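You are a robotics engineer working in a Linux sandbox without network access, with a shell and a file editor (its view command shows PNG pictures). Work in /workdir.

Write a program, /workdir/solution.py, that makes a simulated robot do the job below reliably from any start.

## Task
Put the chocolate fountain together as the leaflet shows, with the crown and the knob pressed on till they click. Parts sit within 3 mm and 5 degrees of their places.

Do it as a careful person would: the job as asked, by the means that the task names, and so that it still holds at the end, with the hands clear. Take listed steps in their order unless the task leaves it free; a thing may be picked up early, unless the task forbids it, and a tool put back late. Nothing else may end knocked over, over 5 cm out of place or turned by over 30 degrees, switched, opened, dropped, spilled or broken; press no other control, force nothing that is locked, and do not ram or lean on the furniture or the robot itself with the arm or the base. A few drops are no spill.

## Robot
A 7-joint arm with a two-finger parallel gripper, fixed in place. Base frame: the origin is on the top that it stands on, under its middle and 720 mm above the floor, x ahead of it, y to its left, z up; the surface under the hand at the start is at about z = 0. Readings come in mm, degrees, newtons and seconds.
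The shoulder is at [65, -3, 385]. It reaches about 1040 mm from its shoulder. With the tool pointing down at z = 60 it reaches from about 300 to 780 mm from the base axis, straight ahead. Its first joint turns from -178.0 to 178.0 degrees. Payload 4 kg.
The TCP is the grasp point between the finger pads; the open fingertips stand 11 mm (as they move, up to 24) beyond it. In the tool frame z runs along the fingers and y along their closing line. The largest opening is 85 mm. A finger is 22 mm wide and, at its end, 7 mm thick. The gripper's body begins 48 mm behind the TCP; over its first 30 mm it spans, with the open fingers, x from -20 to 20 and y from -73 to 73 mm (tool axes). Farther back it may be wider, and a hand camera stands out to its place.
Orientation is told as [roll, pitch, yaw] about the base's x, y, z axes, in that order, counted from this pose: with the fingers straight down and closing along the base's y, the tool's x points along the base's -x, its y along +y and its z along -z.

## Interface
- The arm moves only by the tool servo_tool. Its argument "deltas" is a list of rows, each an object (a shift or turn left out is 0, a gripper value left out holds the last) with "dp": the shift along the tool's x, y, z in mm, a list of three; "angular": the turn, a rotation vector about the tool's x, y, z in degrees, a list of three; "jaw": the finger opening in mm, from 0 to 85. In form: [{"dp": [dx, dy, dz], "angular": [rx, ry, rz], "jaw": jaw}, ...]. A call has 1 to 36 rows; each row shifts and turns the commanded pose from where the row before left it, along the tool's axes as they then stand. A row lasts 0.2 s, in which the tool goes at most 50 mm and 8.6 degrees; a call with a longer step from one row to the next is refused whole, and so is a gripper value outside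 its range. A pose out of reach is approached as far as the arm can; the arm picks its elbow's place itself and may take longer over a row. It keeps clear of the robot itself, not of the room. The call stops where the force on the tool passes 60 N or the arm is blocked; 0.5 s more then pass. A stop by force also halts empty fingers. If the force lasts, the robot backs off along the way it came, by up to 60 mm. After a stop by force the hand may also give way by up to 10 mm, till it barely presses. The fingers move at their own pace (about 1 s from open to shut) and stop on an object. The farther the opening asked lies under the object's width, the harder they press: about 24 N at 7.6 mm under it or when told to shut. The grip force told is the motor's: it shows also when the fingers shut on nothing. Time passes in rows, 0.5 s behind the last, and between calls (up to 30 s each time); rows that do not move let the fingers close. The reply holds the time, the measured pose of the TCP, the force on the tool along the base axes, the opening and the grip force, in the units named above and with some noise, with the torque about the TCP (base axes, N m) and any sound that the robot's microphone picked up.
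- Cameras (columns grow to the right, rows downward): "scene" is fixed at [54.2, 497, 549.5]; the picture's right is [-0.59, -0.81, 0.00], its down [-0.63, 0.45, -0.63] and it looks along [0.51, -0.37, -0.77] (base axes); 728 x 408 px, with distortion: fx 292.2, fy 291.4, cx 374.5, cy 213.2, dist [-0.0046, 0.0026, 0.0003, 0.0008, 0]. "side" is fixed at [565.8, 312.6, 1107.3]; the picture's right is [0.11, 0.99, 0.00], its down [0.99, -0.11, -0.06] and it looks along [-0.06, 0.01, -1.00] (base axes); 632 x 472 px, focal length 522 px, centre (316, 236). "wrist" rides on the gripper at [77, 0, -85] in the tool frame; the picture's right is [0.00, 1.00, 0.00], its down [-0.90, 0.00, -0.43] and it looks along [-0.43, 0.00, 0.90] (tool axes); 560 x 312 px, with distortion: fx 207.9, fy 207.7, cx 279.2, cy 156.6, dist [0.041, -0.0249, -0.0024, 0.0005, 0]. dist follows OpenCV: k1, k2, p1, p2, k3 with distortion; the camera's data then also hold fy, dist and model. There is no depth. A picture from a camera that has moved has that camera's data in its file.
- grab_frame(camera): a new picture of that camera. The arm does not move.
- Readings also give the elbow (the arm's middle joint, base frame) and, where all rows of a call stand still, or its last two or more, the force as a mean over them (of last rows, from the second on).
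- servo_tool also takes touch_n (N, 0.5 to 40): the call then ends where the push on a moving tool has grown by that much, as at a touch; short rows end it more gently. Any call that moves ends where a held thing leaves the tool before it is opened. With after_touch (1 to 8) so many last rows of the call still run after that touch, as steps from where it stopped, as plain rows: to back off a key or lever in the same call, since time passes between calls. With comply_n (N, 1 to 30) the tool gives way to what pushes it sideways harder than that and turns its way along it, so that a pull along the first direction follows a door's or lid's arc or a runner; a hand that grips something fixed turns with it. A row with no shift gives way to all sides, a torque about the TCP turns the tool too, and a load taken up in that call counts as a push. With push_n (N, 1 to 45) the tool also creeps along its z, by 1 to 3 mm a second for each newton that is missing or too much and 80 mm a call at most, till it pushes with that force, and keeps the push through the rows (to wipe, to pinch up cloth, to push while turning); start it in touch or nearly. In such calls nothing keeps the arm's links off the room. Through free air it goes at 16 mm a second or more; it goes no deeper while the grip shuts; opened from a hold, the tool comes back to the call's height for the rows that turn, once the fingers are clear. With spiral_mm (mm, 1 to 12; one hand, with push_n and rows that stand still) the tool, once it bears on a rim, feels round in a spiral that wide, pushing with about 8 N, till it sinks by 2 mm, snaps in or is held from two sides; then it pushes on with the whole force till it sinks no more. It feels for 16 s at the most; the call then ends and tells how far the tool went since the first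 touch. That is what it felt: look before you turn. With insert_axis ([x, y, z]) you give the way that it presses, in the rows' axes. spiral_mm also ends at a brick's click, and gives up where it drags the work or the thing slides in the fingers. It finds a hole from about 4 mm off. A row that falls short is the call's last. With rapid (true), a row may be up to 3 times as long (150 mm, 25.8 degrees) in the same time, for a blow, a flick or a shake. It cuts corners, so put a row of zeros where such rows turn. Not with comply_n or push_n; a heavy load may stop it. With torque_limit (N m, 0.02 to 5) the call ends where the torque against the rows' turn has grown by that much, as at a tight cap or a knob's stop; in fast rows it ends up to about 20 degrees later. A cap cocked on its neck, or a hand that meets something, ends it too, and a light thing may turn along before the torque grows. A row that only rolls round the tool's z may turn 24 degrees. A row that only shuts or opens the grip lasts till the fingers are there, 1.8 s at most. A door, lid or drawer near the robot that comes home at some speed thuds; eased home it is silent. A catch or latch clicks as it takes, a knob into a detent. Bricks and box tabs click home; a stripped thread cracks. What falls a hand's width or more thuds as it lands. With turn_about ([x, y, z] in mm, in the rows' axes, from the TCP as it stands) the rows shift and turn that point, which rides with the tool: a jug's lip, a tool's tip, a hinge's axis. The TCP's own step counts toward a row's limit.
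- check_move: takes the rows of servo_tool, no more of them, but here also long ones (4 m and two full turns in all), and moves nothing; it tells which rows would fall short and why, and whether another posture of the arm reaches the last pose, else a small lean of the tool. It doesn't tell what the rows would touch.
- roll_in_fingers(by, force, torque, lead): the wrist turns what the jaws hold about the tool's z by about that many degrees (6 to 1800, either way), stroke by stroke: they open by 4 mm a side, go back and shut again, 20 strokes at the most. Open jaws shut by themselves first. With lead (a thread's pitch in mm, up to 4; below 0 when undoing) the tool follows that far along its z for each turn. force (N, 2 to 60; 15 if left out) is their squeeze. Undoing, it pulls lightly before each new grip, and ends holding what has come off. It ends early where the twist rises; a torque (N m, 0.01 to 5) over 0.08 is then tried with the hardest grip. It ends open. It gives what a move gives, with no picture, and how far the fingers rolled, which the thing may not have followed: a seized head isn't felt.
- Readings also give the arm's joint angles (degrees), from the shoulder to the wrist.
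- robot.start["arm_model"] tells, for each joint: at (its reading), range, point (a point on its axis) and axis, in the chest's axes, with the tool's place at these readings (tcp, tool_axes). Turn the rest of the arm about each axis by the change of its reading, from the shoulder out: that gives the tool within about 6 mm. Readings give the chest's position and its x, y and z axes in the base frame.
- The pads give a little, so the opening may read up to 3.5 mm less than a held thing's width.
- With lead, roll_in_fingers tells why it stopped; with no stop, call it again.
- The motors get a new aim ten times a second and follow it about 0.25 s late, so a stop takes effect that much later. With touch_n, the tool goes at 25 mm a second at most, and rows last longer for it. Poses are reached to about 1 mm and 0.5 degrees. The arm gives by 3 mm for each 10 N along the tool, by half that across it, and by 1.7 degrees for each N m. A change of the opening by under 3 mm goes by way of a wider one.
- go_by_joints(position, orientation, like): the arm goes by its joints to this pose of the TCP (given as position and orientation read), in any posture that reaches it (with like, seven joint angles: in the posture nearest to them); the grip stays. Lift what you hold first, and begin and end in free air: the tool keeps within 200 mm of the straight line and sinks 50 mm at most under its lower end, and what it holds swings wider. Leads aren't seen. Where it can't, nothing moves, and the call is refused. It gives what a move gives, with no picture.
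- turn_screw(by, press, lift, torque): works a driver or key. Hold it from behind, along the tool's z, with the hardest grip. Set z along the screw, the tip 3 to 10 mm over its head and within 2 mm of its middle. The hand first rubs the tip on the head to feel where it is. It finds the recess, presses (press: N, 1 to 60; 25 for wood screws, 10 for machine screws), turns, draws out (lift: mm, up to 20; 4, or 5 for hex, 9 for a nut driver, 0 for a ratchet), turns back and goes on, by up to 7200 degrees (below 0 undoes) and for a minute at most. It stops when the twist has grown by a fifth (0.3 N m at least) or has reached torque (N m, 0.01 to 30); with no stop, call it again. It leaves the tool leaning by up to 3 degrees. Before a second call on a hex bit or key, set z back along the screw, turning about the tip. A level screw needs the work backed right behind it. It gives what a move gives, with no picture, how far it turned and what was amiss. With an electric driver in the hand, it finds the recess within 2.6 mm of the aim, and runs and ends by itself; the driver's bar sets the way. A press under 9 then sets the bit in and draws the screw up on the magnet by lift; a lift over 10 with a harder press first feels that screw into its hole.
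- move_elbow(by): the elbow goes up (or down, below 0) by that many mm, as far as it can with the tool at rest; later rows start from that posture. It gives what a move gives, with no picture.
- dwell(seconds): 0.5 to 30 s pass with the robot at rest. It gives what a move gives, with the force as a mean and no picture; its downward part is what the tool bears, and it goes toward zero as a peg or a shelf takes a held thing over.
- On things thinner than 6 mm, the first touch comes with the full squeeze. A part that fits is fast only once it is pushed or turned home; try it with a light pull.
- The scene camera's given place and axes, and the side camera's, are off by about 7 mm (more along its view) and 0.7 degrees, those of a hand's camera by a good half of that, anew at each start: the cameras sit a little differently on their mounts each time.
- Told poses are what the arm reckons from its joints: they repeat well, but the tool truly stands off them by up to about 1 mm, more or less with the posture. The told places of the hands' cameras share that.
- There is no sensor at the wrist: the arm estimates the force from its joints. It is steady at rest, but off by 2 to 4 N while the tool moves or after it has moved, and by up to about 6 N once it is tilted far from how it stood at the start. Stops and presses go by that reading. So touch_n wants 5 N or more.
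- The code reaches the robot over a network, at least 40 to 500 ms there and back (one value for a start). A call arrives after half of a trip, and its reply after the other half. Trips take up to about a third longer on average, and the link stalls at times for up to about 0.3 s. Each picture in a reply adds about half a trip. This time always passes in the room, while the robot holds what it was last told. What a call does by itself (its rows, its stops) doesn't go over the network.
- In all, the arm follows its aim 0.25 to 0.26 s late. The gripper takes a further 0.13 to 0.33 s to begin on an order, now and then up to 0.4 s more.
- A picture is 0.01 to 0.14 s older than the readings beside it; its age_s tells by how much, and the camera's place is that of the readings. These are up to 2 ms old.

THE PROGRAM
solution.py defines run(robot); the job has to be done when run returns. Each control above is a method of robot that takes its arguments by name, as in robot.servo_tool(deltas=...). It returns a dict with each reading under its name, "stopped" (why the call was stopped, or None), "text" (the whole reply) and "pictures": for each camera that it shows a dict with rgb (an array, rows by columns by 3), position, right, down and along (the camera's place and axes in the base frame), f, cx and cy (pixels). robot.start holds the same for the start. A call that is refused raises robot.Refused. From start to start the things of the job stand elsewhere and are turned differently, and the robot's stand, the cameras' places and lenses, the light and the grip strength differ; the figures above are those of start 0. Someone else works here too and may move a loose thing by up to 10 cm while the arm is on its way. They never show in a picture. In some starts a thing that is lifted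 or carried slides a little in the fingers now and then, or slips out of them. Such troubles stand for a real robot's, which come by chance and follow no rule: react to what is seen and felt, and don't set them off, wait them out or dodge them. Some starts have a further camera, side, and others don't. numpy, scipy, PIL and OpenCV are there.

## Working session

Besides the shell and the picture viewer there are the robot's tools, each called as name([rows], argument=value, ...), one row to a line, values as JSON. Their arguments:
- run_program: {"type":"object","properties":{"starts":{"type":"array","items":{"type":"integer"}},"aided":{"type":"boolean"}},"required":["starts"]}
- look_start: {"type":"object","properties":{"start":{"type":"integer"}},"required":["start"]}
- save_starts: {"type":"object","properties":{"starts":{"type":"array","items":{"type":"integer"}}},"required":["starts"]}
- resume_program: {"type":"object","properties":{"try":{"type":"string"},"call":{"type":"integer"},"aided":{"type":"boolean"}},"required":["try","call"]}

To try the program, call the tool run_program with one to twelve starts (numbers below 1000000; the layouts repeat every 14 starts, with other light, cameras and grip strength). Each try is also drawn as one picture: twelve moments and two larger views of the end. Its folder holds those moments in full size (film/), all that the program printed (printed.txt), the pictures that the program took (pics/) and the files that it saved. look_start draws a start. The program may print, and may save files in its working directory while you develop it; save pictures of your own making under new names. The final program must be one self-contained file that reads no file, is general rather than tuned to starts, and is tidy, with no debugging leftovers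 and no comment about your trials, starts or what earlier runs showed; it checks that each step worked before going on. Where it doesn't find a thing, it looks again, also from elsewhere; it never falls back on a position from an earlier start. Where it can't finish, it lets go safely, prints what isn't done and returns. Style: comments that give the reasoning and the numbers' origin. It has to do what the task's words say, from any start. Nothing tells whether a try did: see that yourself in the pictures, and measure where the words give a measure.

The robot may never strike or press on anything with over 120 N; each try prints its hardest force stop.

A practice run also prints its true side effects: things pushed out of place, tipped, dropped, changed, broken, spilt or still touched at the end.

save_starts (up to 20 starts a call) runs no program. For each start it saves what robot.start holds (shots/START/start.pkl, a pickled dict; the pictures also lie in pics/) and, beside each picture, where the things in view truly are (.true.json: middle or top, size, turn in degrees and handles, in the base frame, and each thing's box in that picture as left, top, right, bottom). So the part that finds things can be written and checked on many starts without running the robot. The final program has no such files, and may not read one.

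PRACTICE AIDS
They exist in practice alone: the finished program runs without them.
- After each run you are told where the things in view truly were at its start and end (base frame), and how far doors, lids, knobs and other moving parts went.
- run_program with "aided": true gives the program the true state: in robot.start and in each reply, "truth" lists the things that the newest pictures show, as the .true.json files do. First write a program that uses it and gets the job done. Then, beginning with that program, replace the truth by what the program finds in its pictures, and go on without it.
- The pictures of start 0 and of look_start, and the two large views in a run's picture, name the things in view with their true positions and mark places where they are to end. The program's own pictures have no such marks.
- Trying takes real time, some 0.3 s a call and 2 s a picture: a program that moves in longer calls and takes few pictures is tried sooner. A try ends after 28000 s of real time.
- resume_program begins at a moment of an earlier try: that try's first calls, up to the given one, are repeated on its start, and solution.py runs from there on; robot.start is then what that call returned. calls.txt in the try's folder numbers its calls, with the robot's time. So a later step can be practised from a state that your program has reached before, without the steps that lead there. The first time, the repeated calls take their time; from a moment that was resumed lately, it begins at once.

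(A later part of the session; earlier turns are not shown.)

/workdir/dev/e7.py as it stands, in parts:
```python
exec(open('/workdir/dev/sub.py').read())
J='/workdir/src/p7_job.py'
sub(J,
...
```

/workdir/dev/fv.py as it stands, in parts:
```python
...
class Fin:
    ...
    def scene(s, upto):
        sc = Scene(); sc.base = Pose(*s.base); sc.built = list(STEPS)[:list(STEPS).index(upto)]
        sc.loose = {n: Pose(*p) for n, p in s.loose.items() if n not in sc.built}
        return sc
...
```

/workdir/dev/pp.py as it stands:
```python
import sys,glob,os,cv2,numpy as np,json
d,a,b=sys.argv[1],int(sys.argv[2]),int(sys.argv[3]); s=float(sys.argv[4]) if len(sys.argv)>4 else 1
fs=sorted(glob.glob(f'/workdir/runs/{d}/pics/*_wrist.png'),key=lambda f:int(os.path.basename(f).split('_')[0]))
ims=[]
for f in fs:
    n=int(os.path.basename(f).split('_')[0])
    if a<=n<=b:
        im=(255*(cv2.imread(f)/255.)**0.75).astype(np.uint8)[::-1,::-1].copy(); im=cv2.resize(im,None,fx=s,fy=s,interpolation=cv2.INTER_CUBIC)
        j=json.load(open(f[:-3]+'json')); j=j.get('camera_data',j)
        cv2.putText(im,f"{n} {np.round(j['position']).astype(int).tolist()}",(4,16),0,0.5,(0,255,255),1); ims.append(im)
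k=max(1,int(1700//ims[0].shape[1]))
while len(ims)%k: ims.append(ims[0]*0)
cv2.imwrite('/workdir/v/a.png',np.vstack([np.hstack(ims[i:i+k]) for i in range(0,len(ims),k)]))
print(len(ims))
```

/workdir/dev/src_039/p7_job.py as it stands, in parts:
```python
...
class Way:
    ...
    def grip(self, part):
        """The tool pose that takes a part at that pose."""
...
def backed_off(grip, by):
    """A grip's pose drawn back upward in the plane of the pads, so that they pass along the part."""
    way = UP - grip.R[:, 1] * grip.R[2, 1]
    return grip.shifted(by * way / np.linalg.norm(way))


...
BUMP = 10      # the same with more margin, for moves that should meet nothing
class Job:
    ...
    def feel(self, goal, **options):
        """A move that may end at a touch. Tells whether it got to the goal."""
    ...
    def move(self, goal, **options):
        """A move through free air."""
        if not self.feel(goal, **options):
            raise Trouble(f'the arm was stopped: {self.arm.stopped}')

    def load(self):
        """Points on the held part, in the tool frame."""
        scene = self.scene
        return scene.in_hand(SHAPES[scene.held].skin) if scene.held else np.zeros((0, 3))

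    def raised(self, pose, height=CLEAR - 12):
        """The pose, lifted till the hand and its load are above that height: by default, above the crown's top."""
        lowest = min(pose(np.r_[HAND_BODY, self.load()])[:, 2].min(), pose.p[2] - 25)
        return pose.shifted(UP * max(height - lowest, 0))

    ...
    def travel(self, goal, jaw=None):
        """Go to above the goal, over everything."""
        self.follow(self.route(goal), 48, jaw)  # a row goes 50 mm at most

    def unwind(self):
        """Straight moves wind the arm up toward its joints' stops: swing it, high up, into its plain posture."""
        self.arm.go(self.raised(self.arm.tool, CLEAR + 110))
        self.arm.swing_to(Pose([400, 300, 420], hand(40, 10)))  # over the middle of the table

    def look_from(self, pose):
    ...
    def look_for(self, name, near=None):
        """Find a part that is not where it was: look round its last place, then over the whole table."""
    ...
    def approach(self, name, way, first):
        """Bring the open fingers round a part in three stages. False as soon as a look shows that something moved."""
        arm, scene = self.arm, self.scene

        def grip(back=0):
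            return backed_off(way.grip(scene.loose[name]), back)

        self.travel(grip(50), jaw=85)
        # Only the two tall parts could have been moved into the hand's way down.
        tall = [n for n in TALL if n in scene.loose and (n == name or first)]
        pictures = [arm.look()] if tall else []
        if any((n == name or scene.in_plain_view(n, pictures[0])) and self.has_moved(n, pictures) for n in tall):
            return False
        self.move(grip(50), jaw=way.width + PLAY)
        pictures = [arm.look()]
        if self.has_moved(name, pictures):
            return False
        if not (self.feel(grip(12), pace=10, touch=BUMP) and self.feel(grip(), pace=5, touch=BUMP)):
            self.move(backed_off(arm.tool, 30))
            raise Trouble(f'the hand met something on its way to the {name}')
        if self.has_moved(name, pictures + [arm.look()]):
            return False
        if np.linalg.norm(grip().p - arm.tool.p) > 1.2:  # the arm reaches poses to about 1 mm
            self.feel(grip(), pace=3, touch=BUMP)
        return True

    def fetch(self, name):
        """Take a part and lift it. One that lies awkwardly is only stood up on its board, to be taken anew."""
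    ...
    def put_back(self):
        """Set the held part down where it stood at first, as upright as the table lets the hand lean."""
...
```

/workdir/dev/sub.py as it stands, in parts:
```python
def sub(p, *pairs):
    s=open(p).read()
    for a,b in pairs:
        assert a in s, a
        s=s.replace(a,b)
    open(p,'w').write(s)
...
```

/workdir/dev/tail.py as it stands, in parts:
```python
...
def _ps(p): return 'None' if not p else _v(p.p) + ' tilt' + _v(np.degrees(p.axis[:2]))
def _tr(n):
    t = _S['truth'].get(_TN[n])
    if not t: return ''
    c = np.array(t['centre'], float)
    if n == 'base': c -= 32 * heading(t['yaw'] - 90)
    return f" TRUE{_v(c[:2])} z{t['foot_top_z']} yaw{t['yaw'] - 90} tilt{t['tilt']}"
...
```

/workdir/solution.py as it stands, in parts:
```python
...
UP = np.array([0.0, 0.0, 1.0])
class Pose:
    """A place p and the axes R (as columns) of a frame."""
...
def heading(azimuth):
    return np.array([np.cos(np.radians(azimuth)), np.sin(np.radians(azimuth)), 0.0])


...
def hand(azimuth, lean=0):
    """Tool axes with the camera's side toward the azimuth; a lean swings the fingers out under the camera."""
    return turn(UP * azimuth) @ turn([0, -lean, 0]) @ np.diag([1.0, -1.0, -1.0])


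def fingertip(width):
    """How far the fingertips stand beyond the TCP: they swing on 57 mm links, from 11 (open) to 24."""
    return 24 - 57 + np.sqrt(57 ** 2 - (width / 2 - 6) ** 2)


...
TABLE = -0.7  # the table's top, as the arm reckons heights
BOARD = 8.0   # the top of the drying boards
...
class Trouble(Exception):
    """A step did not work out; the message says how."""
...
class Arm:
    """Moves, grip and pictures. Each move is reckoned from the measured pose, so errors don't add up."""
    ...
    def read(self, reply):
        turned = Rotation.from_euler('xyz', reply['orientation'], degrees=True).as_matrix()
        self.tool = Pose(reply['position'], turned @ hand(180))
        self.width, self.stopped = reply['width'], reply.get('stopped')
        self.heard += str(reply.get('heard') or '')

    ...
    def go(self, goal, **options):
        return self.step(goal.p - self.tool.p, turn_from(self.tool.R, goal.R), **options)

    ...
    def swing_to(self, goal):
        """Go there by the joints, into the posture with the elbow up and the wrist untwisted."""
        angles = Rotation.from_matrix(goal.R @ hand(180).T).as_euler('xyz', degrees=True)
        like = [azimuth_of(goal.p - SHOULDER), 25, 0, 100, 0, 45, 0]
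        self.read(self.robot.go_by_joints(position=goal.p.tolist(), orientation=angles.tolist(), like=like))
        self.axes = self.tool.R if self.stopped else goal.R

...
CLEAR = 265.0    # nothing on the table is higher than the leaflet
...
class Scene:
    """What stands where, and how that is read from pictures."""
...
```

run_program(starts=[236,237,238,239,240,241,242,243,244,245,246,247])

```text
start 236: the program ran to its end; ended at 539 s after 279 calls; force stops 0; side effects: none; picture: runs/040_start236/film.png
truly, at the start (base frame, mm): chocolate fountain base middle [438.0, 380.0, 43.0], turned 59.0 degrees; fountain basin middle [359.0, 48.0, 27.0], turned 92.0 degrees; fountain auger middle [505.0, 31.0, 92.0], turned 92.0 degrees; fountain tower middle [507.0, -40.0, 92.0], turned 92.0 degrees; largest fountain tier middle [344.0, 597.0, 22.0], turned 87.0 degrees; large fountain tier middle [494.0, 718.0, 22.0], turned 87.0 degrees; small fountain tier middle [488.0, 580.0, 22.0], turned 87.0 degrees; smallest fountain tier middle [345.0, 737.0, 22.0], turned 87.0 degrees; fountain crown middle [502.0, 95.0, 21.0], turned 92.0 degrees; control knob middle [500.0, 162.0, 19.0], turned 92.0 degrees; leaflet middle [126.0, 382.0, 133.0], turned 91.0 degrees; teal drying board middle [416.0, 653.0, 5.0], turned 87.0 degrees
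truly, at the end (base frame, mm): chocolate fountain base middle [438.0, 380.0, 43.0], turned 59.0 degrees; fountain basin middle [411.0, 397.0, 78.0], turned 101.0 degrees; fountain auger middle [411.0, 396.0, 155.0], turned 60.0 degrees; fountain tower middle [410.0, 398.0, 147.0], turned 155.0 degrees; largest fountain tier middle [410.0, 398.0, 113.0], turned 77.0 degrees; large fountain tier middle [410.0, 398.0, 141.0], turned 76.0 degrees; small fountain tier middle [410.0, 398.0, 169.0], turned 136.0 degrees; smallest fountain tier middle [410.0, 398.0, 197.0], turned 35.0 degrees; fountain crown middle [410.0, 398.0, 233.0], turned 100.0 degrees; control knob middle [507.0, 339.0, 40.0], turned 42.0 degrees; blue drying board middle [404.0, 49.0, 12.0], turned 92.0 degrees; leaflet middle [126.0, 382.0, 133.0], turned 91.0 degrees
The fountain is put together.

start 237: the program ran to its end; ended at 579 s after 339 calls; force stops 0; side effects: none; picture: runs/040_start237/film.png
truly, at the start (base frame, mm): chocolate fountain base middle [384.0, 335.0, 43.0], turned 87.0 degrees; fountain basin middle [361.0, 36.0, 27.0], turned 97.0 degrees; fountain auger middle [507.0, 32.0, 92.0], turned 97.0 degrees; fountain tower middle [516.0, -38.0, 92.0], turned 97.0 degrees; largest fountain tier middle [330.0, 600.0, 22.0], turned 94.0 degrees; large fountain tier middle [467.0, 736.0, 22.0], turned 94.0 degrees; small fountain tier middle [476.0, 599.0, 22.0], turned 94.0 degrees; smallest fountain tier middle [316.0, 739.0, 22.0], turned 94.0 degrees; fountain crown middle [499.0, 97.0, 21.0], turned 97.0 degrees; control knob middle [490.0, 163.0, 19.0], turned 97.0 degrees; leaflet middle [128.0, 437.0, 133.0], turned 92.0 degrees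; teal drying board middle [396.0, 664.0, 5.0], turned 94.0 degrees; blue drying board middle [405.0, 42.0, 12.0], turned 97.0 degrees
truly, at the end (base frame, mm): chocolate fountain base middle [384.0, 335.0, 43.0], turned 87.0 degrees; fountain basin middle [352.0, 337.0, 78.0], turned 128.0 degrees; fountain auger middle [352.0, 337.0, 155.0], turned 86.0 degrees; fountain tower middle [352.0, 337.0, 147.0], turned 148.0 degrees; largest fountain tier middle [351.0, 337.0, 113.0], turned 56.0 degrees; large fountain tier middle [352.0, 337.0, 141.0], turned 113.0 degrees; small fountain tier middle [353.0, 337.0, 169.0], turned 63.0 degrees; smallest fountain tier middle [352.0, 337.0, 197.0], turned -3.0 degrees; fountain crown middle [352.0, 337.0, 233.0], turned 96.0 degrees; control knob middle [464.0, 331.0, 40.0], turned 77.0 degrees; leaflet middle [128.0, 437.0, 133.0], turned 92.0 degrees; blue drying board middle [405.0, 42.0, 12.0], turned 97.0 degrees
Fitting the smallest tier: the smallest tier slipped out of the fingers.
Fitting the smallest tier: the smallest tier slipped out of the fingers.
The fountain is put together.

start 238: the program ran to its end; ended at 560 s after 271 calls; force stops 0; side effects: none; picture: runs/040_start238/film.png
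truly, at the start (base frame, mm): chocolate fountain base middle [380.0, 332.0, 43.0], turned 81.0 degrees; fountain basin middle [370.0, 55.0, 27.0], turned 90.0 degrees; fountain auger middle [515.0, 33.0, 92.0], turned 90.0 degrees; fountain tower middle [515.0, -38.0, 92.0], turned 90.0 degrees; largest fountain tier middle [345.0, 573.0, 22.0], turned 97.0 degrees; large fountain tier middle [474.0, 718.0, 22.0], turned 97.0 degrees; small fountain tier middle [491.0, 581.0, 22.0], turned 97.0 degrees; smallest fountain tier middle [324.0, 712.0, 22.0], turned 97.0 degrees; fountain crown middle [515.0, 98.0, 21.0], turned 90.0 degrees; control knob middle [515.0, 165.0, 19.0], turned 90.0 degrees; blue drying board middle [415.0, 55.0, 12.0], turned 90.0 degrees
truly, at the end (base frame, mm): chocolate fountain base middle [380.0, 332.0, 43.0], turned 81.0 degrees; fountain basin middle [348.0, 337.0, 78.0], turned 117.0 degrees; fountain auger middle [348.0, 337.0, 155.0], turned 80.0 degrees; fountain tower middle [348.0, 337.0, 147.0], turned 139.0 degrees; largest fountain tier middle [348.0, 337.0, 113.0], turned 59.0 degrees; large fountain tier middle [348.0, 337.0, 141.0], turned 119.0 degrees; small fountain tier middle [348.0, 338.0, 169.0], turned 75.0 degrees; smallest fountain tier middle [348.0, 338.0, 197.0], turned 4.0 degrees; fountain crown middle [348.0, 337.0, 233.0], turned 99.0 degrees; control knob middle [459.0, 320.0, 40.0], turned 61.0 degrees; blue drying board middle [415.0, 55.0, 12.0], turned 90.0 degrees; leaflet middle [106.0, 423.0, 133.0], turned 88.0 degrees
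The fountain is put together.

start 239: the program ran to its end; ended at 779 s after 332 calls; force stops 0; side effects: none; picture: runs/040_start239/film.png
truly, at the start (base frame, mm): chocolate fountain base middle [410.0, 362.0, 43.0], turned 60.0 degrees; fountain basin middle [369.0, 46.0, 27.0], turned 93.0 degrees; fountain auger middle [515.0, 31.0, 92.0], turned 93.0 degrees; fountain tower middle [519.0, -40.0, 92.0], turned 93.0 degrees; largest fountain tier middle [345.0, 601.0, 22.0], turned 87.0 degrees; large fountain tier middle [496.0, 722.0, 22.0], turned 87.0 degrees; small fountain tier middle [489.0, 584.0, 22.0], turned 87.0 degrees; smallest fountain tier middle [347.0, 741.0, 22.0], turned 87.0 degrees; fountain crown middle [512.0, 96.0, 21.0], turned 93.0 degrees; control knob middle [509.0, 163.0, 19.0], turned 93.0 degrees; leaflet middle [137.0, 477.0, 133.0], turned 94.0 degrees; blue drying board middle [414.0, 48.0, 12.0], turned 93.0 degrees
truly, at the end (base frame, mm): chocolate fountain base middle [410.0, 362.0, 43.0], turned 60.0 degrees; fountain basin middle [383.0, 377.0, 78.0], turned 102.0 degrees; fountain auger middle [382.0, 377.0, 155.0], turned 60.0 degrees; fountain tower middle [383.0, 377.0, 147.0], turned 142.0 degrees; largest fountain tier middle [383.0, 377.0, 113.0], turned -12.0 degrees; large fountain tier middle [382.0, 377.0, 141.0], turned 67.0 degrees; small fountain tier middle [383.0, 376.0, 169.0], turned 85.0 degrees; smallest fountain tier middle [383.0, 377.0, 197.0], turned 47.0 degrees; fountain crown middle [383.0, 377.0, 233.0], turned 136.0 degrees; control knob middle [479.0, 322.0, 40.0], turned 44.0 degrees; blue drying board middle [414.0, 48.0, 12.0], turned 93.0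 degrees; leaflet middle [137.0, 477.0, 133.0], turned 94.0 degrees
Fitting the small tier: the small tier slipped out of the fingers.
The fountain is put together.

start 240: the program ran to its end; ended at 529 s after 277 calls; force stops 0; side effects: none; picture: runs/040_start240/film.png
truly, at the start (base frame, mm): chocolate fountain base middle [420.0, 346.0, 43.0], turned 71.0 degrees; fountain basin middle [369.0, 53.0, 27.0], turned 93.0 degrees; fountain auger middle [514.0, 38.0, 92.0], turned 93.0 degrees; fountain tower middle [518.0, -32.0, 92.0], turned 93.0 degrees; largest fountain tier middle [327.0, 602.0, 22.0], turned 84.0 degrees; large fountain tier middle [484.0, 714.0, 22.0], turned 84.0 degrees; small fountain tier middle [470.0, 577.0, 22.0], turned 84.0 degrees; smallest fountain tier middle [336.0, 741.0, 22.0], turned 84.0 degrees; fountain crown middle [511.0, 103.0, 21.0], turned 93.0 degrees; control knob middle [508.0, 170.0, 19.0], turned 93.0 degrees; leaflet middle [108.0, 450.0, 133.0], turned 88.0 degrees; teal drying board middle [403.0, 654.0, 5.0], turned 84.0 degrees
truly, at the end (base frame, mm): chocolate fountain base middle [420.0, 346.0, 43.0], turned 71.0 degrees; fountain basin middle [390.0, 357.0, 78.0], turned 112.0 degrees; fountain auger middle [390.0, 357.0, 155.0], turned 72.0 degrees; fountain tower middle [389.0, 357.0, 147.0], turned 143.0 degrees; largest fountain tier middle [389.0, 356.0, 113.0], turned -16.0 degrees; large fountain tier middle [388.0, 356.0, 141.0], turned 52.0 degrees; small fountain tier middle [390.0, 356.0, 169.0], turned 112.0 degrees; smallest fountain tier middle [390.0, 356.0, 197.0], turned 44.0 degrees; fountain crown middle [389.0, 357.0, 233.0], turned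 102.0 degrees; control knob middle [496.0, 321.0, 40.0], turned 53.0 degrees; blue drying board middle [414.0, 55.0, 12.0], turned 93.0 degrees
The fountain is put together.

start 241: the program ran to its end; ended at 483 s after 271 calls; force stops 0; side effects: none; picture: runs/040_start241/film.png
truly, at the start (base frame, mm): chocolate fountain base middle [421.0, 366.0, 43.0], turned 86.0 degrees; fountain basin middle [366.0, 46.0, 27.0], turned 99.0 degrees; fountain auger middle [513.0, 46.0, 92.0], turned 99.0 degrees; fountain tower middle [523.0, -25.0, 92.0], turned 99.0 degrees; largest fountain tier middle [339.0, 602.0, 22.0], turned 90.0 degrees; large fountain tier middle [484.0, 730.0, 22.0], turned 90.0 degrees; small fountain tier middle [484.0, 592.0, 22.0], turned 90.0 degrees; smallest fountain tier middle [334.0, 742.0, 22.0], turned 90.0 degrees; fountain crown middle [503.0, 110.0, 21.0], turned 99.0 degrees; control knob middle [493.0, 176.0, 19.0], turned 99.0 degrees; leaflet middle [99.0, 402.0, 133.0], turned 99.0 degrees
truly, at the end (base frame, mm): chocolate fountain base middle [420.0, 366.0, 43.0], turned 85.0 degrees; fountain basin middle [388.0, 368.0, 78.0], turned 128.0 degrees; fountain auger middle [388.0, 369.0, 155.0], turned 84.0 degrees; fountain tower middle [389.0, 369.0, 147.0], turned 148.0 degrees; largest fountain tier middle [389.0, 368.0, 113.0], turned -3.0 degrees; large fountain tier middle [389.0, 369.0, 141.0], turned 68.0 degrees; small fountain tier middle [389.0, 368.0, 169.0], turned 85.0 degrees; smallest fountain tier middle [388.0, 368.0, 197.0], turned 35.0 degrees; fountain crown middle [389.0, 369.0, 233.0], turned 97.0 degrees; control knob middle [500.0, 359.0, 40.0], turned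 77.0 degrees; teal drying board middle [409.0, 662.0, 5.0], turned 90.0 degrees; blue drying board middle [410.0, 53.0, 12.0], turned 99.0 degrees
The fountain is put together.

start 242: the program ran to its end; ended at 622 s after 295 calls; force stops 0; side effects: none; picture: runs/040_start242/film.png
truly, at the start (base frame, mm): chocolate fountain base middle [412.0, 363.0, 43.0], turned 61.0 degrees; fountain basin middle [361.0, 41.0, 27.0], turned 96.0 degrees; fountain auger middle [507.0, 34.0, 92.0], turned 96.0 degrees; fountain tower middle [515.0, -36.0, 92.0], turned 96.0 degrees; largest fountain tier middle [336.0, 582.0, 22.0], turned 88.0 degrees; large fountain tier middle [485.0, 705.0, 22.0], turned 88.0 degrees; small fountain tier middle [481.0, 568.0, 22.0], turned 88.0 degrees; smallest fountain tier middle [336.0, 722.0, 22.0], turned 88.0 degrees; fountain crown middle [501.0, 99.0, 21.0], turned 96.0 degrees; control knob middle [493.0, 166.0, 19.0], turned 96.0 degrees; leaflet middle [107.0, 408.0, 133.0], turned 88.0 degrees
truly, at the end (base frame, mm): chocolate fountain base middle [412.0, 363.0, 43.0], turned 60.0 degrees; fountain basin middle [384.0, 379.0, 78.0], turned 86.0 degrees; fountain auger middle [384.0, 379.0, 155.0], turned 59.0 degrees; fountain tower middle [385.0, 378.0, 147.0], turned 146.0 degrees; largest fountain tier middle [385.0, 377.0, 113.0], turned -13.0 degrees; large fountain tier middle [384.0, 378.0, 141.0], turned 78.0 degrees; small fountain tier middle [385.0, 378.0, 169.0], turned 126.0 degrees; smallest fountain tier middle [384.0, 378.0, 197.0], turned 36.0 degrees; fountain crown middle [385.0, 378.0, 233.0], turned 95.0 degrees; control knob middle [481.0, 323.0, 40.0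], turned 46.0 degrees; blue drying board middle [406.0, 46.0, 12.0], turned 96.0 degrees; leaflet middle [107.0, 408.0, 133.0], turned 88.0 degrees
The fountain is put together.

start 243: the program ran to its end; ended at 696 s after 343 calls; force stops 0; side effects: none; picture: runs/040_start243/film.png
truly, at the start (base frame, mm): chocolate fountain base middle [382.0, 399.0, 43.0], turned 70.0 degrees; fountain basin middle [370.0, 55.0, 27.0], turned 90.0 degrees; fountain auger middle [515.0, 33.0, 92.0], turned 90.0 degrees; fountain tower middle [515.0, -38.0, 92.0], turned 90.0 degrees; largest fountain tier middle [320.0, 602.0, 22.0], turned 90.0 degrees; large fountain tier middle [465.0, 730.0, 22.0], turned 90.0 degrees; small fountain tier middle [465.0, 592.0, 22.0], turned 90.0 degrees; smallest fountain tier middle [315.0, 742.0, 22.0], turned 90.0 degrees; fountain crown middle [515.0, 98.0, 21.0], turned 90.0 degrees; control knob middle [515.0, 165.0, 19.0], turned 90.0 degrees; leaflet middle [90.0, 364.0, 133.0], turned 91.0 degrees; teal drying board middle [390.0, 662.0, 5.0], turned 90.0 degrees
truly, at the end (base frame, mm): chocolate fountain base middle [382.0, 399.0, 43.0], turned 70.0 degrees; fountain basin middle [351.0, 410.0, 78.0], turned 105.0 degrees; fountain auger middle [352.0, 410.0, 155.0], turned 69.0 degrees; fountain tower middle [351.0, 410.0, 147.0], turned 133.0 degrees; largest fountain tier middle [351.0, 410.0, 113.0], turned -12.0 degrees; large fountain tier middle [351.0, 410.0, 141.0], turned 76.0 degrees; small fountain tier middle [351.0, 410.0, 169.0], turned 135.0 degrees; smallest fountain tier middle [350.0, 411.0, 197.0], turned 18.0 degrees; fountain crown middle [351.0, 410.0, 233.0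], turned 161.0 degrees; control knob middle [457.0, 371.0, 40.0], turned 48.0 degrees; leaflet middle [90.0, 364.0, 133.0], turned 91.0 degrees; teal drying board middle [390.0, 662.0, 5.0], turned 90.0 degrees; blue drying board middle [407.0, 63.0, 12.0], turned 88.0 degrees
Fitting the crown: the crown slipped out of the fingers.
Fitting the crown: the crown slipped out of the fingers.
The fountain is put together.

start 244: the program ran to its end; ended at 523 s after 283 calls; force stops 0; side effects: none; picture: runs/040_start244/film.png
truly, at the start (base frame, mm): chocolate fountain base middle [408.0, 402.0, 43.0], turned 76.0 degrees; fountain basin middle [366.0, 53.0, 27.0], turned 92.0 degrees; fountain auger middle [512.0, 36.0, 92.0], turned 92.0 degrees; fountain tower middle [514.0, -35.0, 92.0], turned 92.0 degrees; largest fountain tier middle [331.0, 617.0, 22.0], turned 87.0 degrees; large fountain tier middle [482.0, 739.0, 22.0], turned 87.0 degrees; small fountain tier middle [475.0, 601.0, 22.0], turned 87.0 degrees; smallest fountain tier middle [333.0, 757.0, 22.0], turned 87.0 degrees; fountain crown middle [510.0, 101.0, 21.0], turned 92.0 degrees; control knob middle [508.0, 168.0, 19.0], turned 92.0 degrees; leaflet middle [106.0, 443.0, 133.0], turned 96.0 degrees; blue drying board middle [411.0, 55.0, 12.0], turned 92.0 degrees; teal drying board middle [404.0, 674.0, 5.0], turned 87.0 degrees
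truly, at the end (base frame, mm): chocolate fountain base middle [408.0, 402.0, 43.0], turned 76.0 degrees; fountain basin middle [376.0, 409.0, 78.0], turned 105.0 degrees; fountain auger middle [377.0, 410.0, 155.0], turned 76.0 degrees; fountain tower middle [376.0, 409.0, 147.0], turned 143.0 degrees; largest fountain tier middle [377.0, 408.0, 113.0], turned -11.0 degrees; large fountain tier middle [377.0, 408.0, 141.0], turned 78.0 degrees; small fountain tier middle [376.0, 409.0, 169.0], turned 120.0 degrees; smallest fountain tier middle [377.0, 409.0, 197.0], turned 30.0 degrees; fountain crown middle [376.0, 409.0, 233.0], turned 94.0 degrees; control knob middle [485.0, 382.0, 40.0], turned 64.0 degrees; teal drying board middle [404.0, 674.0, 5.0], turned 87.0 degrees; leaflet middle [106.0, 443.0, 133.0], turned 96.0 degrees
The fountain is put together.

start 245: the program ran to its end; ended at 585 s after 287 calls; force stops 0; side effects: none; picture: runs/040_start245/film.png
truly, at the start (base frame, mm): chocolate fountain base middle [402.0, 346.0, 43.0], turned 120.0 degrees; fountain basin middle [360.0, 56.0, 27.0], turned 93.0 degrees; fountain auger middle [506.0, 40.0, 92.0], turned 93.0 degrees; fountain tower middle [509.0, -31.0, 92.0], turned 93.0 degrees; largest fountain tier middle [345.0, 575.0, 22.0], turned 91.0 degrees; large fountain tier middle [487.0, 705.0, 22.0], turned 91.0 degrees; small fountain tier middle [490.0, 567.0, 22.0], turned 91.0 degrees; smallest fountain tier middle [337.0, 715.0, 22.0], turned 91.0 degrees; fountain crown middle [503.0, 105.0, 21.0], turned 93.0 degrees; control knob middle [499.0, 172.0, 19.0], turned 93.0 degrees; blue drying board middle [405.0, 58.0, 12.0], turned 93.0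 degrees
truly, at the end (base frame, mm): chocolate fountain base middle [402.0, 346.0, 43.0], turned 120.0 degrees; fountain basin middle [374.0, 329.0, 78.0], turned 161.0 degrees; fountain auger middle [374.0, 330.0, 155.0], turned 118.0 degrees; fountain tower middle [374.0, 329.0, 147.0], turned 142.0 degrees; largest fountain tier middle [374.0, 328.0, 113.0], turned 50.0 degrees; large fountain tier middle [374.0, 329.0, 141.0], turned 50.0 degrees; small fountain tier middle [374.0, 329.0, 169.0], turned 66.0 degrees; smallest fountain tier middle [374.0, 329.0, 197.0], turned 7.0 degrees; fountain crown middle [374.0, 329.0, 233.0], turned 101.0 degrees; control knob middle [471.0, 386.0, 40.0], turned 103.0 degrees; teal drying board middle [414.0, 636.0, 5.0], turned 91.0 degrees; leaflet middle [135.0, 481.0, 133.0], turned 87.0 degrees
Fitting the smallest tier: the smallest tier does not sit right.
The fountain is put together.

start 246: the program ran to its end; ended at 589 s after 294 calls; force stops 0; side effects: none; picture: runs/040_start246/film.png
truly, at the start (base frame, mm): chocolate fountain base middle [424.0, 361.0, 43.0], turned 94.0 degrees; fountain basin middle [365.0, 53.0, 27.0], turned 90.0 degrees; fountain auger middle [510.0, 32.0, 92.0], turned 90.0 degrees; fountain tower middle [510.0, -39.0, 92.0], turned 90.0 degrees; largest fountain tier middle [335.0, 570.0, 22.0], turned 93.0 degrees; large fountain tier middle [474.0, 705.0, 22.0], turned 93.0 degrees; small fountain tier middle [481.0, 567.0, 22.0], turned 93.0 degrees; smallest fountain tier middle [324.0, 710.0, 22.0], turned 93.0 degrees; fountain crown middle [510.0, 97.0, 21.0], turned 90.0 degrees; control knob middle [510.0, 164.0, 19.0], turned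 90.0 degrees; blue drying board middle [410.0, 54.0, 12.0], turned 90.0 degrees; leaflet middle [109.0, 409.0, 133.0], turned 92.0 degrees; teal drying board middle [403.0, 633.0, 5.0], turned 93.0 degrees
truly, at the end (base frame, mm): chocolate fountain base middle [424.0, 361.0, 43.0], turned 94.0 degrees; fountain basin middle [392.0, 360.0, 78.0], turned 128.0 degrees; fountain auger middle [392.0, 359.0, 155.0], turned 94.0 degrees; fountain tower middle [391.0, 360.0, 147.0], turned 139.0 degrees; largest fountain tier middle [391.0, 360.0, 113.0], turned 5.0 degrees; large fountain tier middle [391.0, 360.0, 141.0], turned 91.0 degrees; small fountain tier middle [392.0, 360.0, 169.0], turned 121.0 degrees; smallest fountain tier middle [391.0, 360.0, 197.0], turned 23.0 degrees; fountain crown middle [391.0, 360.0, 233.0], turned 98.0 degrees; control knob middle [503.0, 366.0, 40.0], turned 80.0 degrees; teal drying board middle [403.0, 633.0, 5.0], turned 93.0 degrees
Fitting the crown: it found no way there; nothing moved.
The fountain is put together.

start 247: the program ran to its end; ended at 634 s after 295 calls; force stops 0; side effects: none; picture: runs/040_start247/film.png
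truly, at the start (base frame, mm): chocolate fountain base middle [383.0, 338.0, 43.0], turned 107.0 degrees; fountain basin middle [359.0, 54.0, 27.0], turned 93.0 degrees; fountain auger middle [505.0, 39.0, 92.0], turned 93.0 degrees; fountain tower middle [508.0, -32.0, 92.0], turned 93.0 degrees; largest fountain tier middle [341.0, 590.0, 22.0], turned 86.0 degrees; large fountain tier middle [495.0, 707.0, 22.0], turned 86.0 degrees; small fountain tier middle [485.0, 570.0, 22.0], turned 86.0 degrees; smallest fountain tier middle [346.0, 730.0, 22.0], turned 86.0 degrees; fountain crown middle [501.0, 104.0, 21.0], turned 93.0 degrees; control knob middle [498.0, 171.0, 19.0], turned 93.0 degrees; leaflet middle [115.0, 388.0, 133.0], turned 86.0 degrees
truly, at the end (base frame, mm): chocolate fountain base middle [383.0, 338.0, 43.0], turned 107.0 degrees; fountain basin middle [353.0, 329.0, 78.0], turned 142.0 degrees; fountain auger middle [353.0, 329.0, 155.0], turned 108.0 degrees; fountain tower middle [352.0, 329.0, 147.0], turned 143.0 degrees; largest fountain tier middle [351.0, 329.0, 113.0], turned 55.0 degrees; large fountain tier middle [351.0, 330.0, 141.0], turned 101.0 degrees; small fountain tier middle [352.0, 329.0, 169.0], turned 125.0 degrees; smallest fountain tier middle [352.0, 329.0, 197.0], turned 15.0 degrees; fountain crown middle [352.0, 329.0, 233.0], turned 102.0 degrees; control knob middle [460.0, 362.0, 40.0], turned 94.0 degrees; leaflet middle [115.0, 388.0, 133.0], turned 86.0 degrees; teal drying board middle [415.0, 645.0, 5.0], turned 86.0 degrees; blue drying board middle [404.0, 56.0, 12.0], turned 93.0 degrees
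The fountain is put together.
```

```bash
cd /workdir && grep -n -B3 -A4 -i "go_by_joints" runs/040_start246/calls.txt | tail -42 | cut -c1-150; grep -l "no way there" runs/*/printed.txt runs/*/log.txt 2>/dev/null; ls runs/040_start243/pics/*.png | tail -40 | xargs -n1 basename | tr '\n' ' '; python3 dev/pp.py 040_start243 255 380 0.75
```

```text
169-169 347.9 s servo_tool
170:170 352.6 s go_by_joints
171-171 352.9 s check_move
172-172 355.6 s servo_tool
173-173 358.3 s servo_tool
174-174 358.7 s grab_frame
--
192-192 391.3 s servo_tool
193-193 391.6 s grab_frame
194-194 394.2 s servo_tool
195:195 401.5 s go_by_joints
196-196 401.9 s check_move
197-197 404.9 s servo_tool
198-198 406.9 s servo_tool
199-199 407.2 s grab_frame
--
219-219 441.3 s grab_frame
220-220 444.2 s servo_tool
221-221 445.5 s servo_tool
222:222 453.3 s go_by_joints
223-223 455.6 s servo_tool
224-224 455.9 s grab_frame
225-225 458.9 s servo_tool
226-226 459.2 s grab_frame
--
237-237 493.9 s servo_tool
238-238 494.2 s grab_frame
239-239 501.1 s servo_tool
240:240 503.6 s go_by_joints
241-241 504.3 s check_move
242-242 506.5 s servo_tool
243-243 508.6 s servo_tool
244-244 508.9 s grab_frame
--
264-264 545.0 s servo_tool
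265-265 545.3 s grab_frame
266-266 547.1 s servo_tool
267:267 548.7 s go_by_joints
268-268 549.4 s check_move
269-269 551.5 s servo_tool
270-270 553.7 s servo_tool
271-271 554.0 s grab_frame
runs/040_start246/printed.txt
186_wrist.png 194_wrist.png 196_wrist.png 204_wrist.png 211_wrist.png 214_wrist.png 222_wrist.png 224_wrist.png 231_wrist.png 238_wrist.png 241_wrist.png 249_wrist.png 251_wrist.png 259_wrist.png 266_wrist.png 269_wrist.png 280_wrist.png 282_wrist.png 284_wrist.png 286_wrist.png 291_wrist.png 295_wrist.png 302_wrist.png 305_wrist.png 316_wrist.png 318_wrist.png 320_wrist.png 322_wrist.png 327_wrist.png 331_wrist.png 337_wrist.png 340_wrist.png 350_wrist.png 352_wrist.png 360_wrist.png 367_wrist.png 370_wrist.png 378_wrist.png 380_wrist.png 387_wrist.png 28
```

View /workdir/v/a.png

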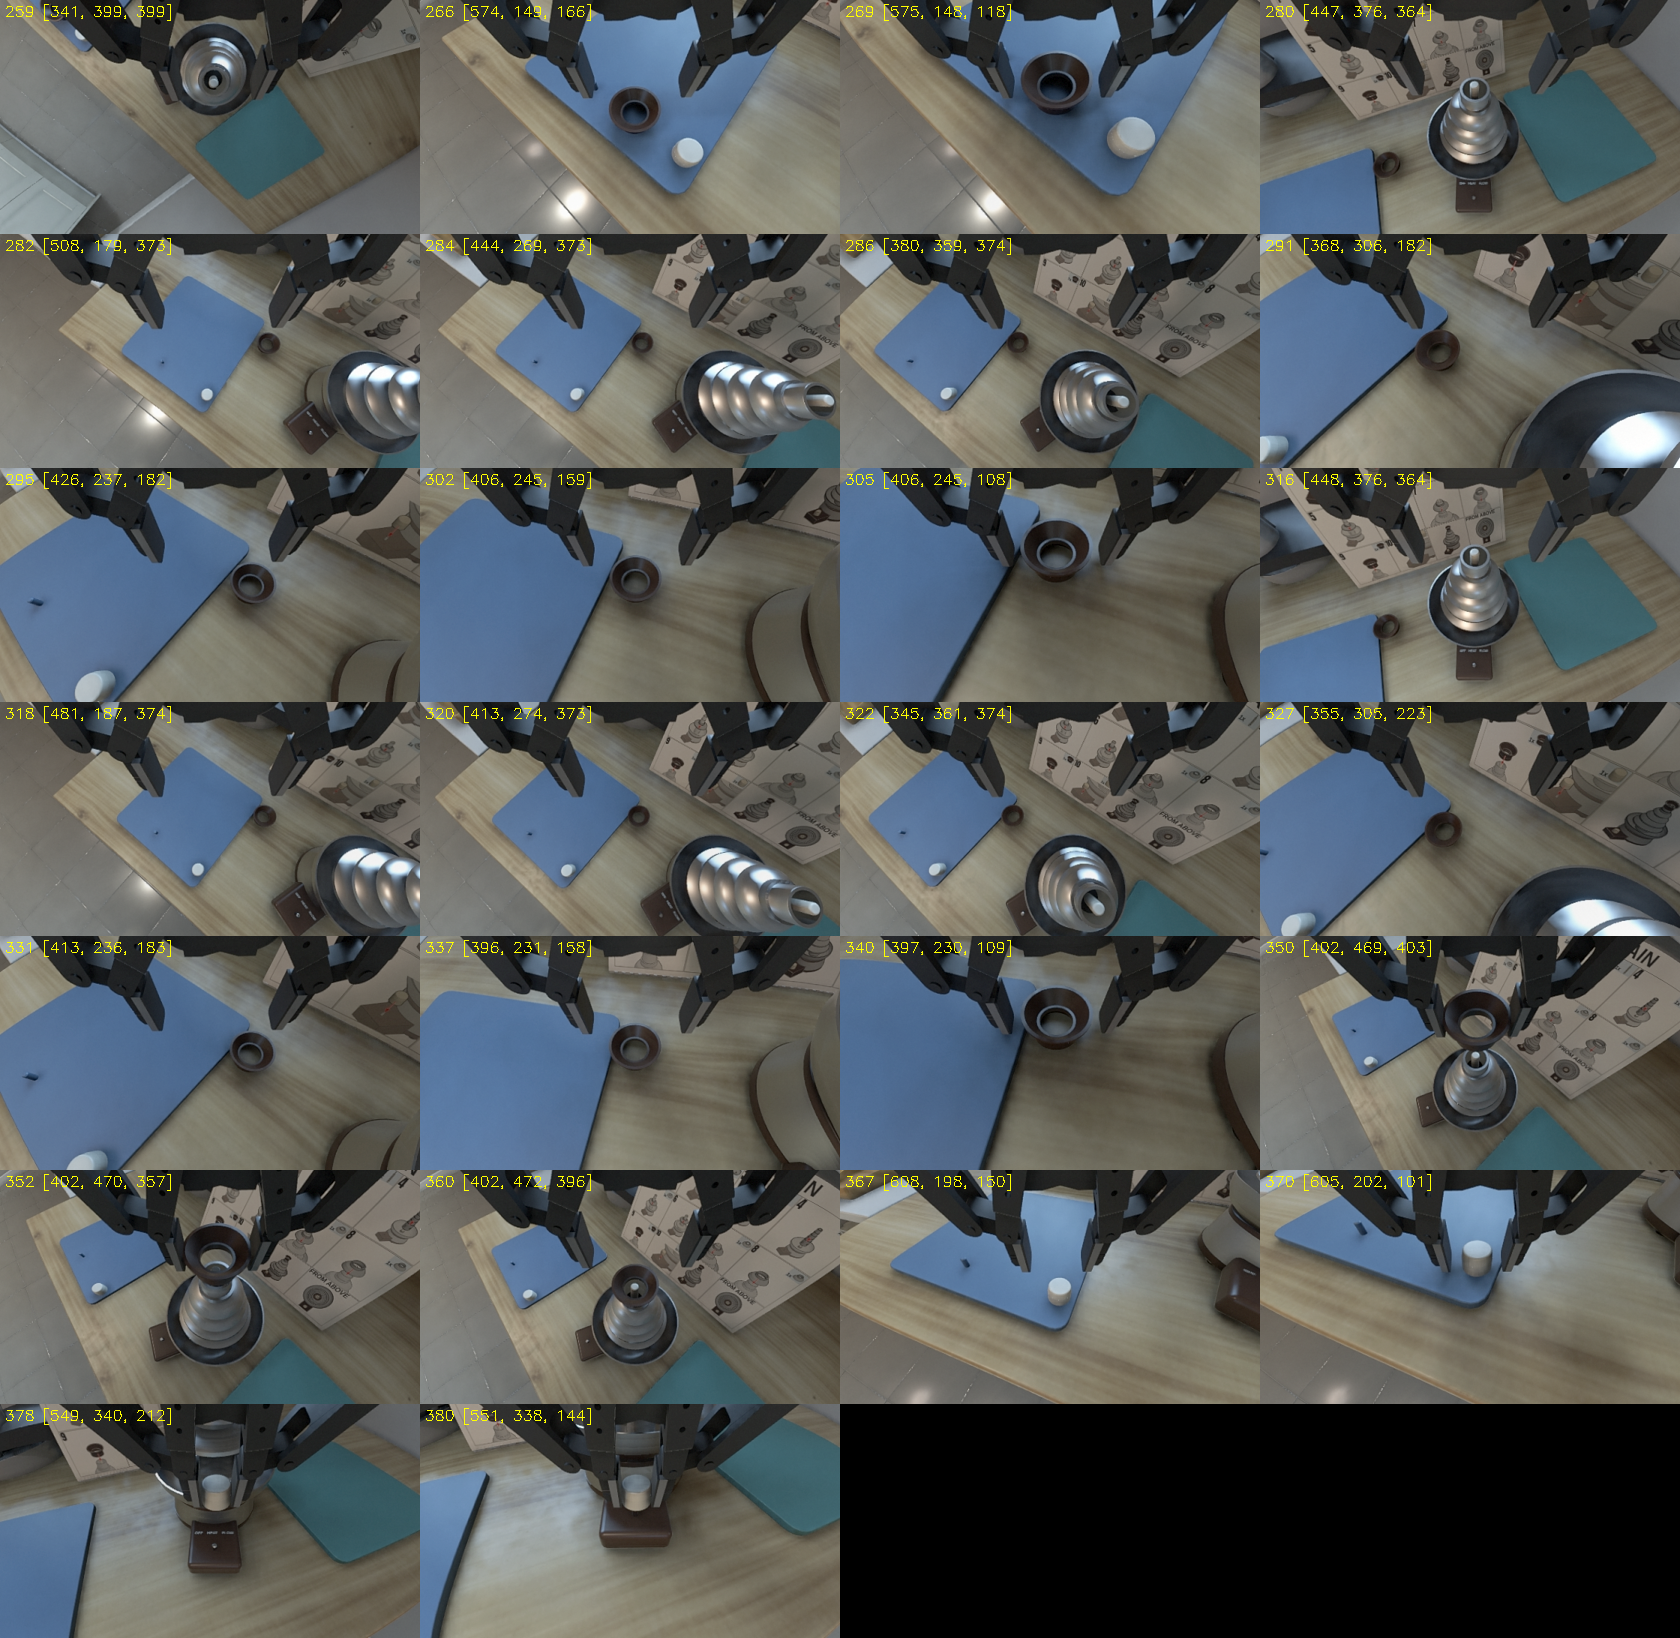

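```bash
cd /workdir && grep -n "^TABLE\|^BOARD\|TABLE, BOARD\|def fingertip" -A3 solution.py | head -20; python3 - <<'E'
import json
print([t for t in json.load(open(sorted(__import__('glob').glob('shots/0/**/*side*.true.json',recursive=True))[0])) if 'blue' in str(t.get('name') if isinstance(t,dict) else t)])
exec(open('/workdir/dev/sub.py').read())
sub('src/p7_job.py',
("""        if not (self.feel(grip(12), pace=10, touch=BUMP) and self.feel(grip(), pace=5, touch=BUMP)):
            self.move(backed_off(arm.tool, 30))
            raise Trouble(f'the hand met something on its way to the {name}')
""","""        near = self.feel(grip(12), pace=10, touch=BUMP)
        if not (near and self.feel(grip(), pace=5, touch=BUMP)):
            # Beside a board, a finger may come down on its edge. Then a grip from just above that has to do.
            on_edge = near and grip()(UP * fingertip(way.width))[2] < BOARD
            self.move(backed_off(arm.tool, 2 if on_edge else 30))
            if on_edge:
                return True
            raise Trouble(f'the hand met something on its way to the {name}')
"""),
("""        self.arm.go(self.raised(self.arm.tool, CLEAR + 110))
        self.arm.swing_to(Pose([400, 300, 420], hand(40, 10)))  # over the middle of the table
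""","""        plain = Pose([400, 300, 420], hand(40, 10))  # over the middle of the table
        self.arm.go(self.raised(self.arm.tool, CLEAR + 110))
        try:
            self.arm.swing_to(plain)
        except self.arm.robot.Refused:  # from some postures the swing would stray too far: go there straight first
            self.travel(plain)
            self.arm.swing_to(plain)
"""))
E
cat > dev/edgetail.py <<'E'

# ---- experiment: the knob is set down beside the board's edge; every third swing is refused once
_sw = Arm.swing_to
def _swing(self, goal):
    _S['sw'] = _S.get('sw', 0) + 1
    if _S['sw'] % 3 == 0: raise self.robot.Refused('test')
    _sw(self, goal)
Arm.swing_to = _swing
_build = Job.build
def _b(self):
    for m in _S['meta']:
        for t in m['truth']:
            if 'blue' in t['name']: B = t
    print(B)
    a = B['yaw']; half = max(B['size'][:2]) / 2 if False else B['size'][0] / 2
    spot = np.r_[B['centre'][:2], TABLE] + heading(a) * (half + 19) + heading(a - 90) * 60
    self.fetch('knob'); keep = self.rack['knob']; self.rack['knob'] = Pose(spot)
    self.put_back(); self.rack['knob'] = keep
    self.look_for('knob', spot); print('knob at', _ps(self.scene.loose['knob']), _tr('knob'))
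    _build(self)
Job.build = _b
Scene.missing = property(lambda s: [n for n in ('knob',) if n not in s.built])
E
bash dev/build.sh && cat dev/edgetail.py >> solution.py; python3 -c "
import pickle
m=pickle.load(open('/workdir/runs/038_start311/meta.pkl','rb'))
print([t for x in m for t in x['truth'] if 'blue' in t['name']][0])"
```

```text
99:def fingertip(width):
100-    """How far the fingertips stand beyond the TCP: they swing on 57 mm links, from 11 (open) to 24."""
101-    return 24 - 57 + np.sqrt(57 ** 2 - (width / 2 - 6) ** 2)
102-
--
248:TABLE = -0.7  # the table's top, as the arm reckons heights
249:BOARD = 8.0   # the top of the drying boards
250-
251-
252-def tier(rim, collar):
[]
1645 dev/final.py
{'name': 'blue drying board', 'centre': [410.0, 53.0, 12.0], 'size': [260.0, 280.0, 23.0], 'yaw': 99.0, 'tilt': 0, 'foot_top_z': [0.0, 23.0]}
```

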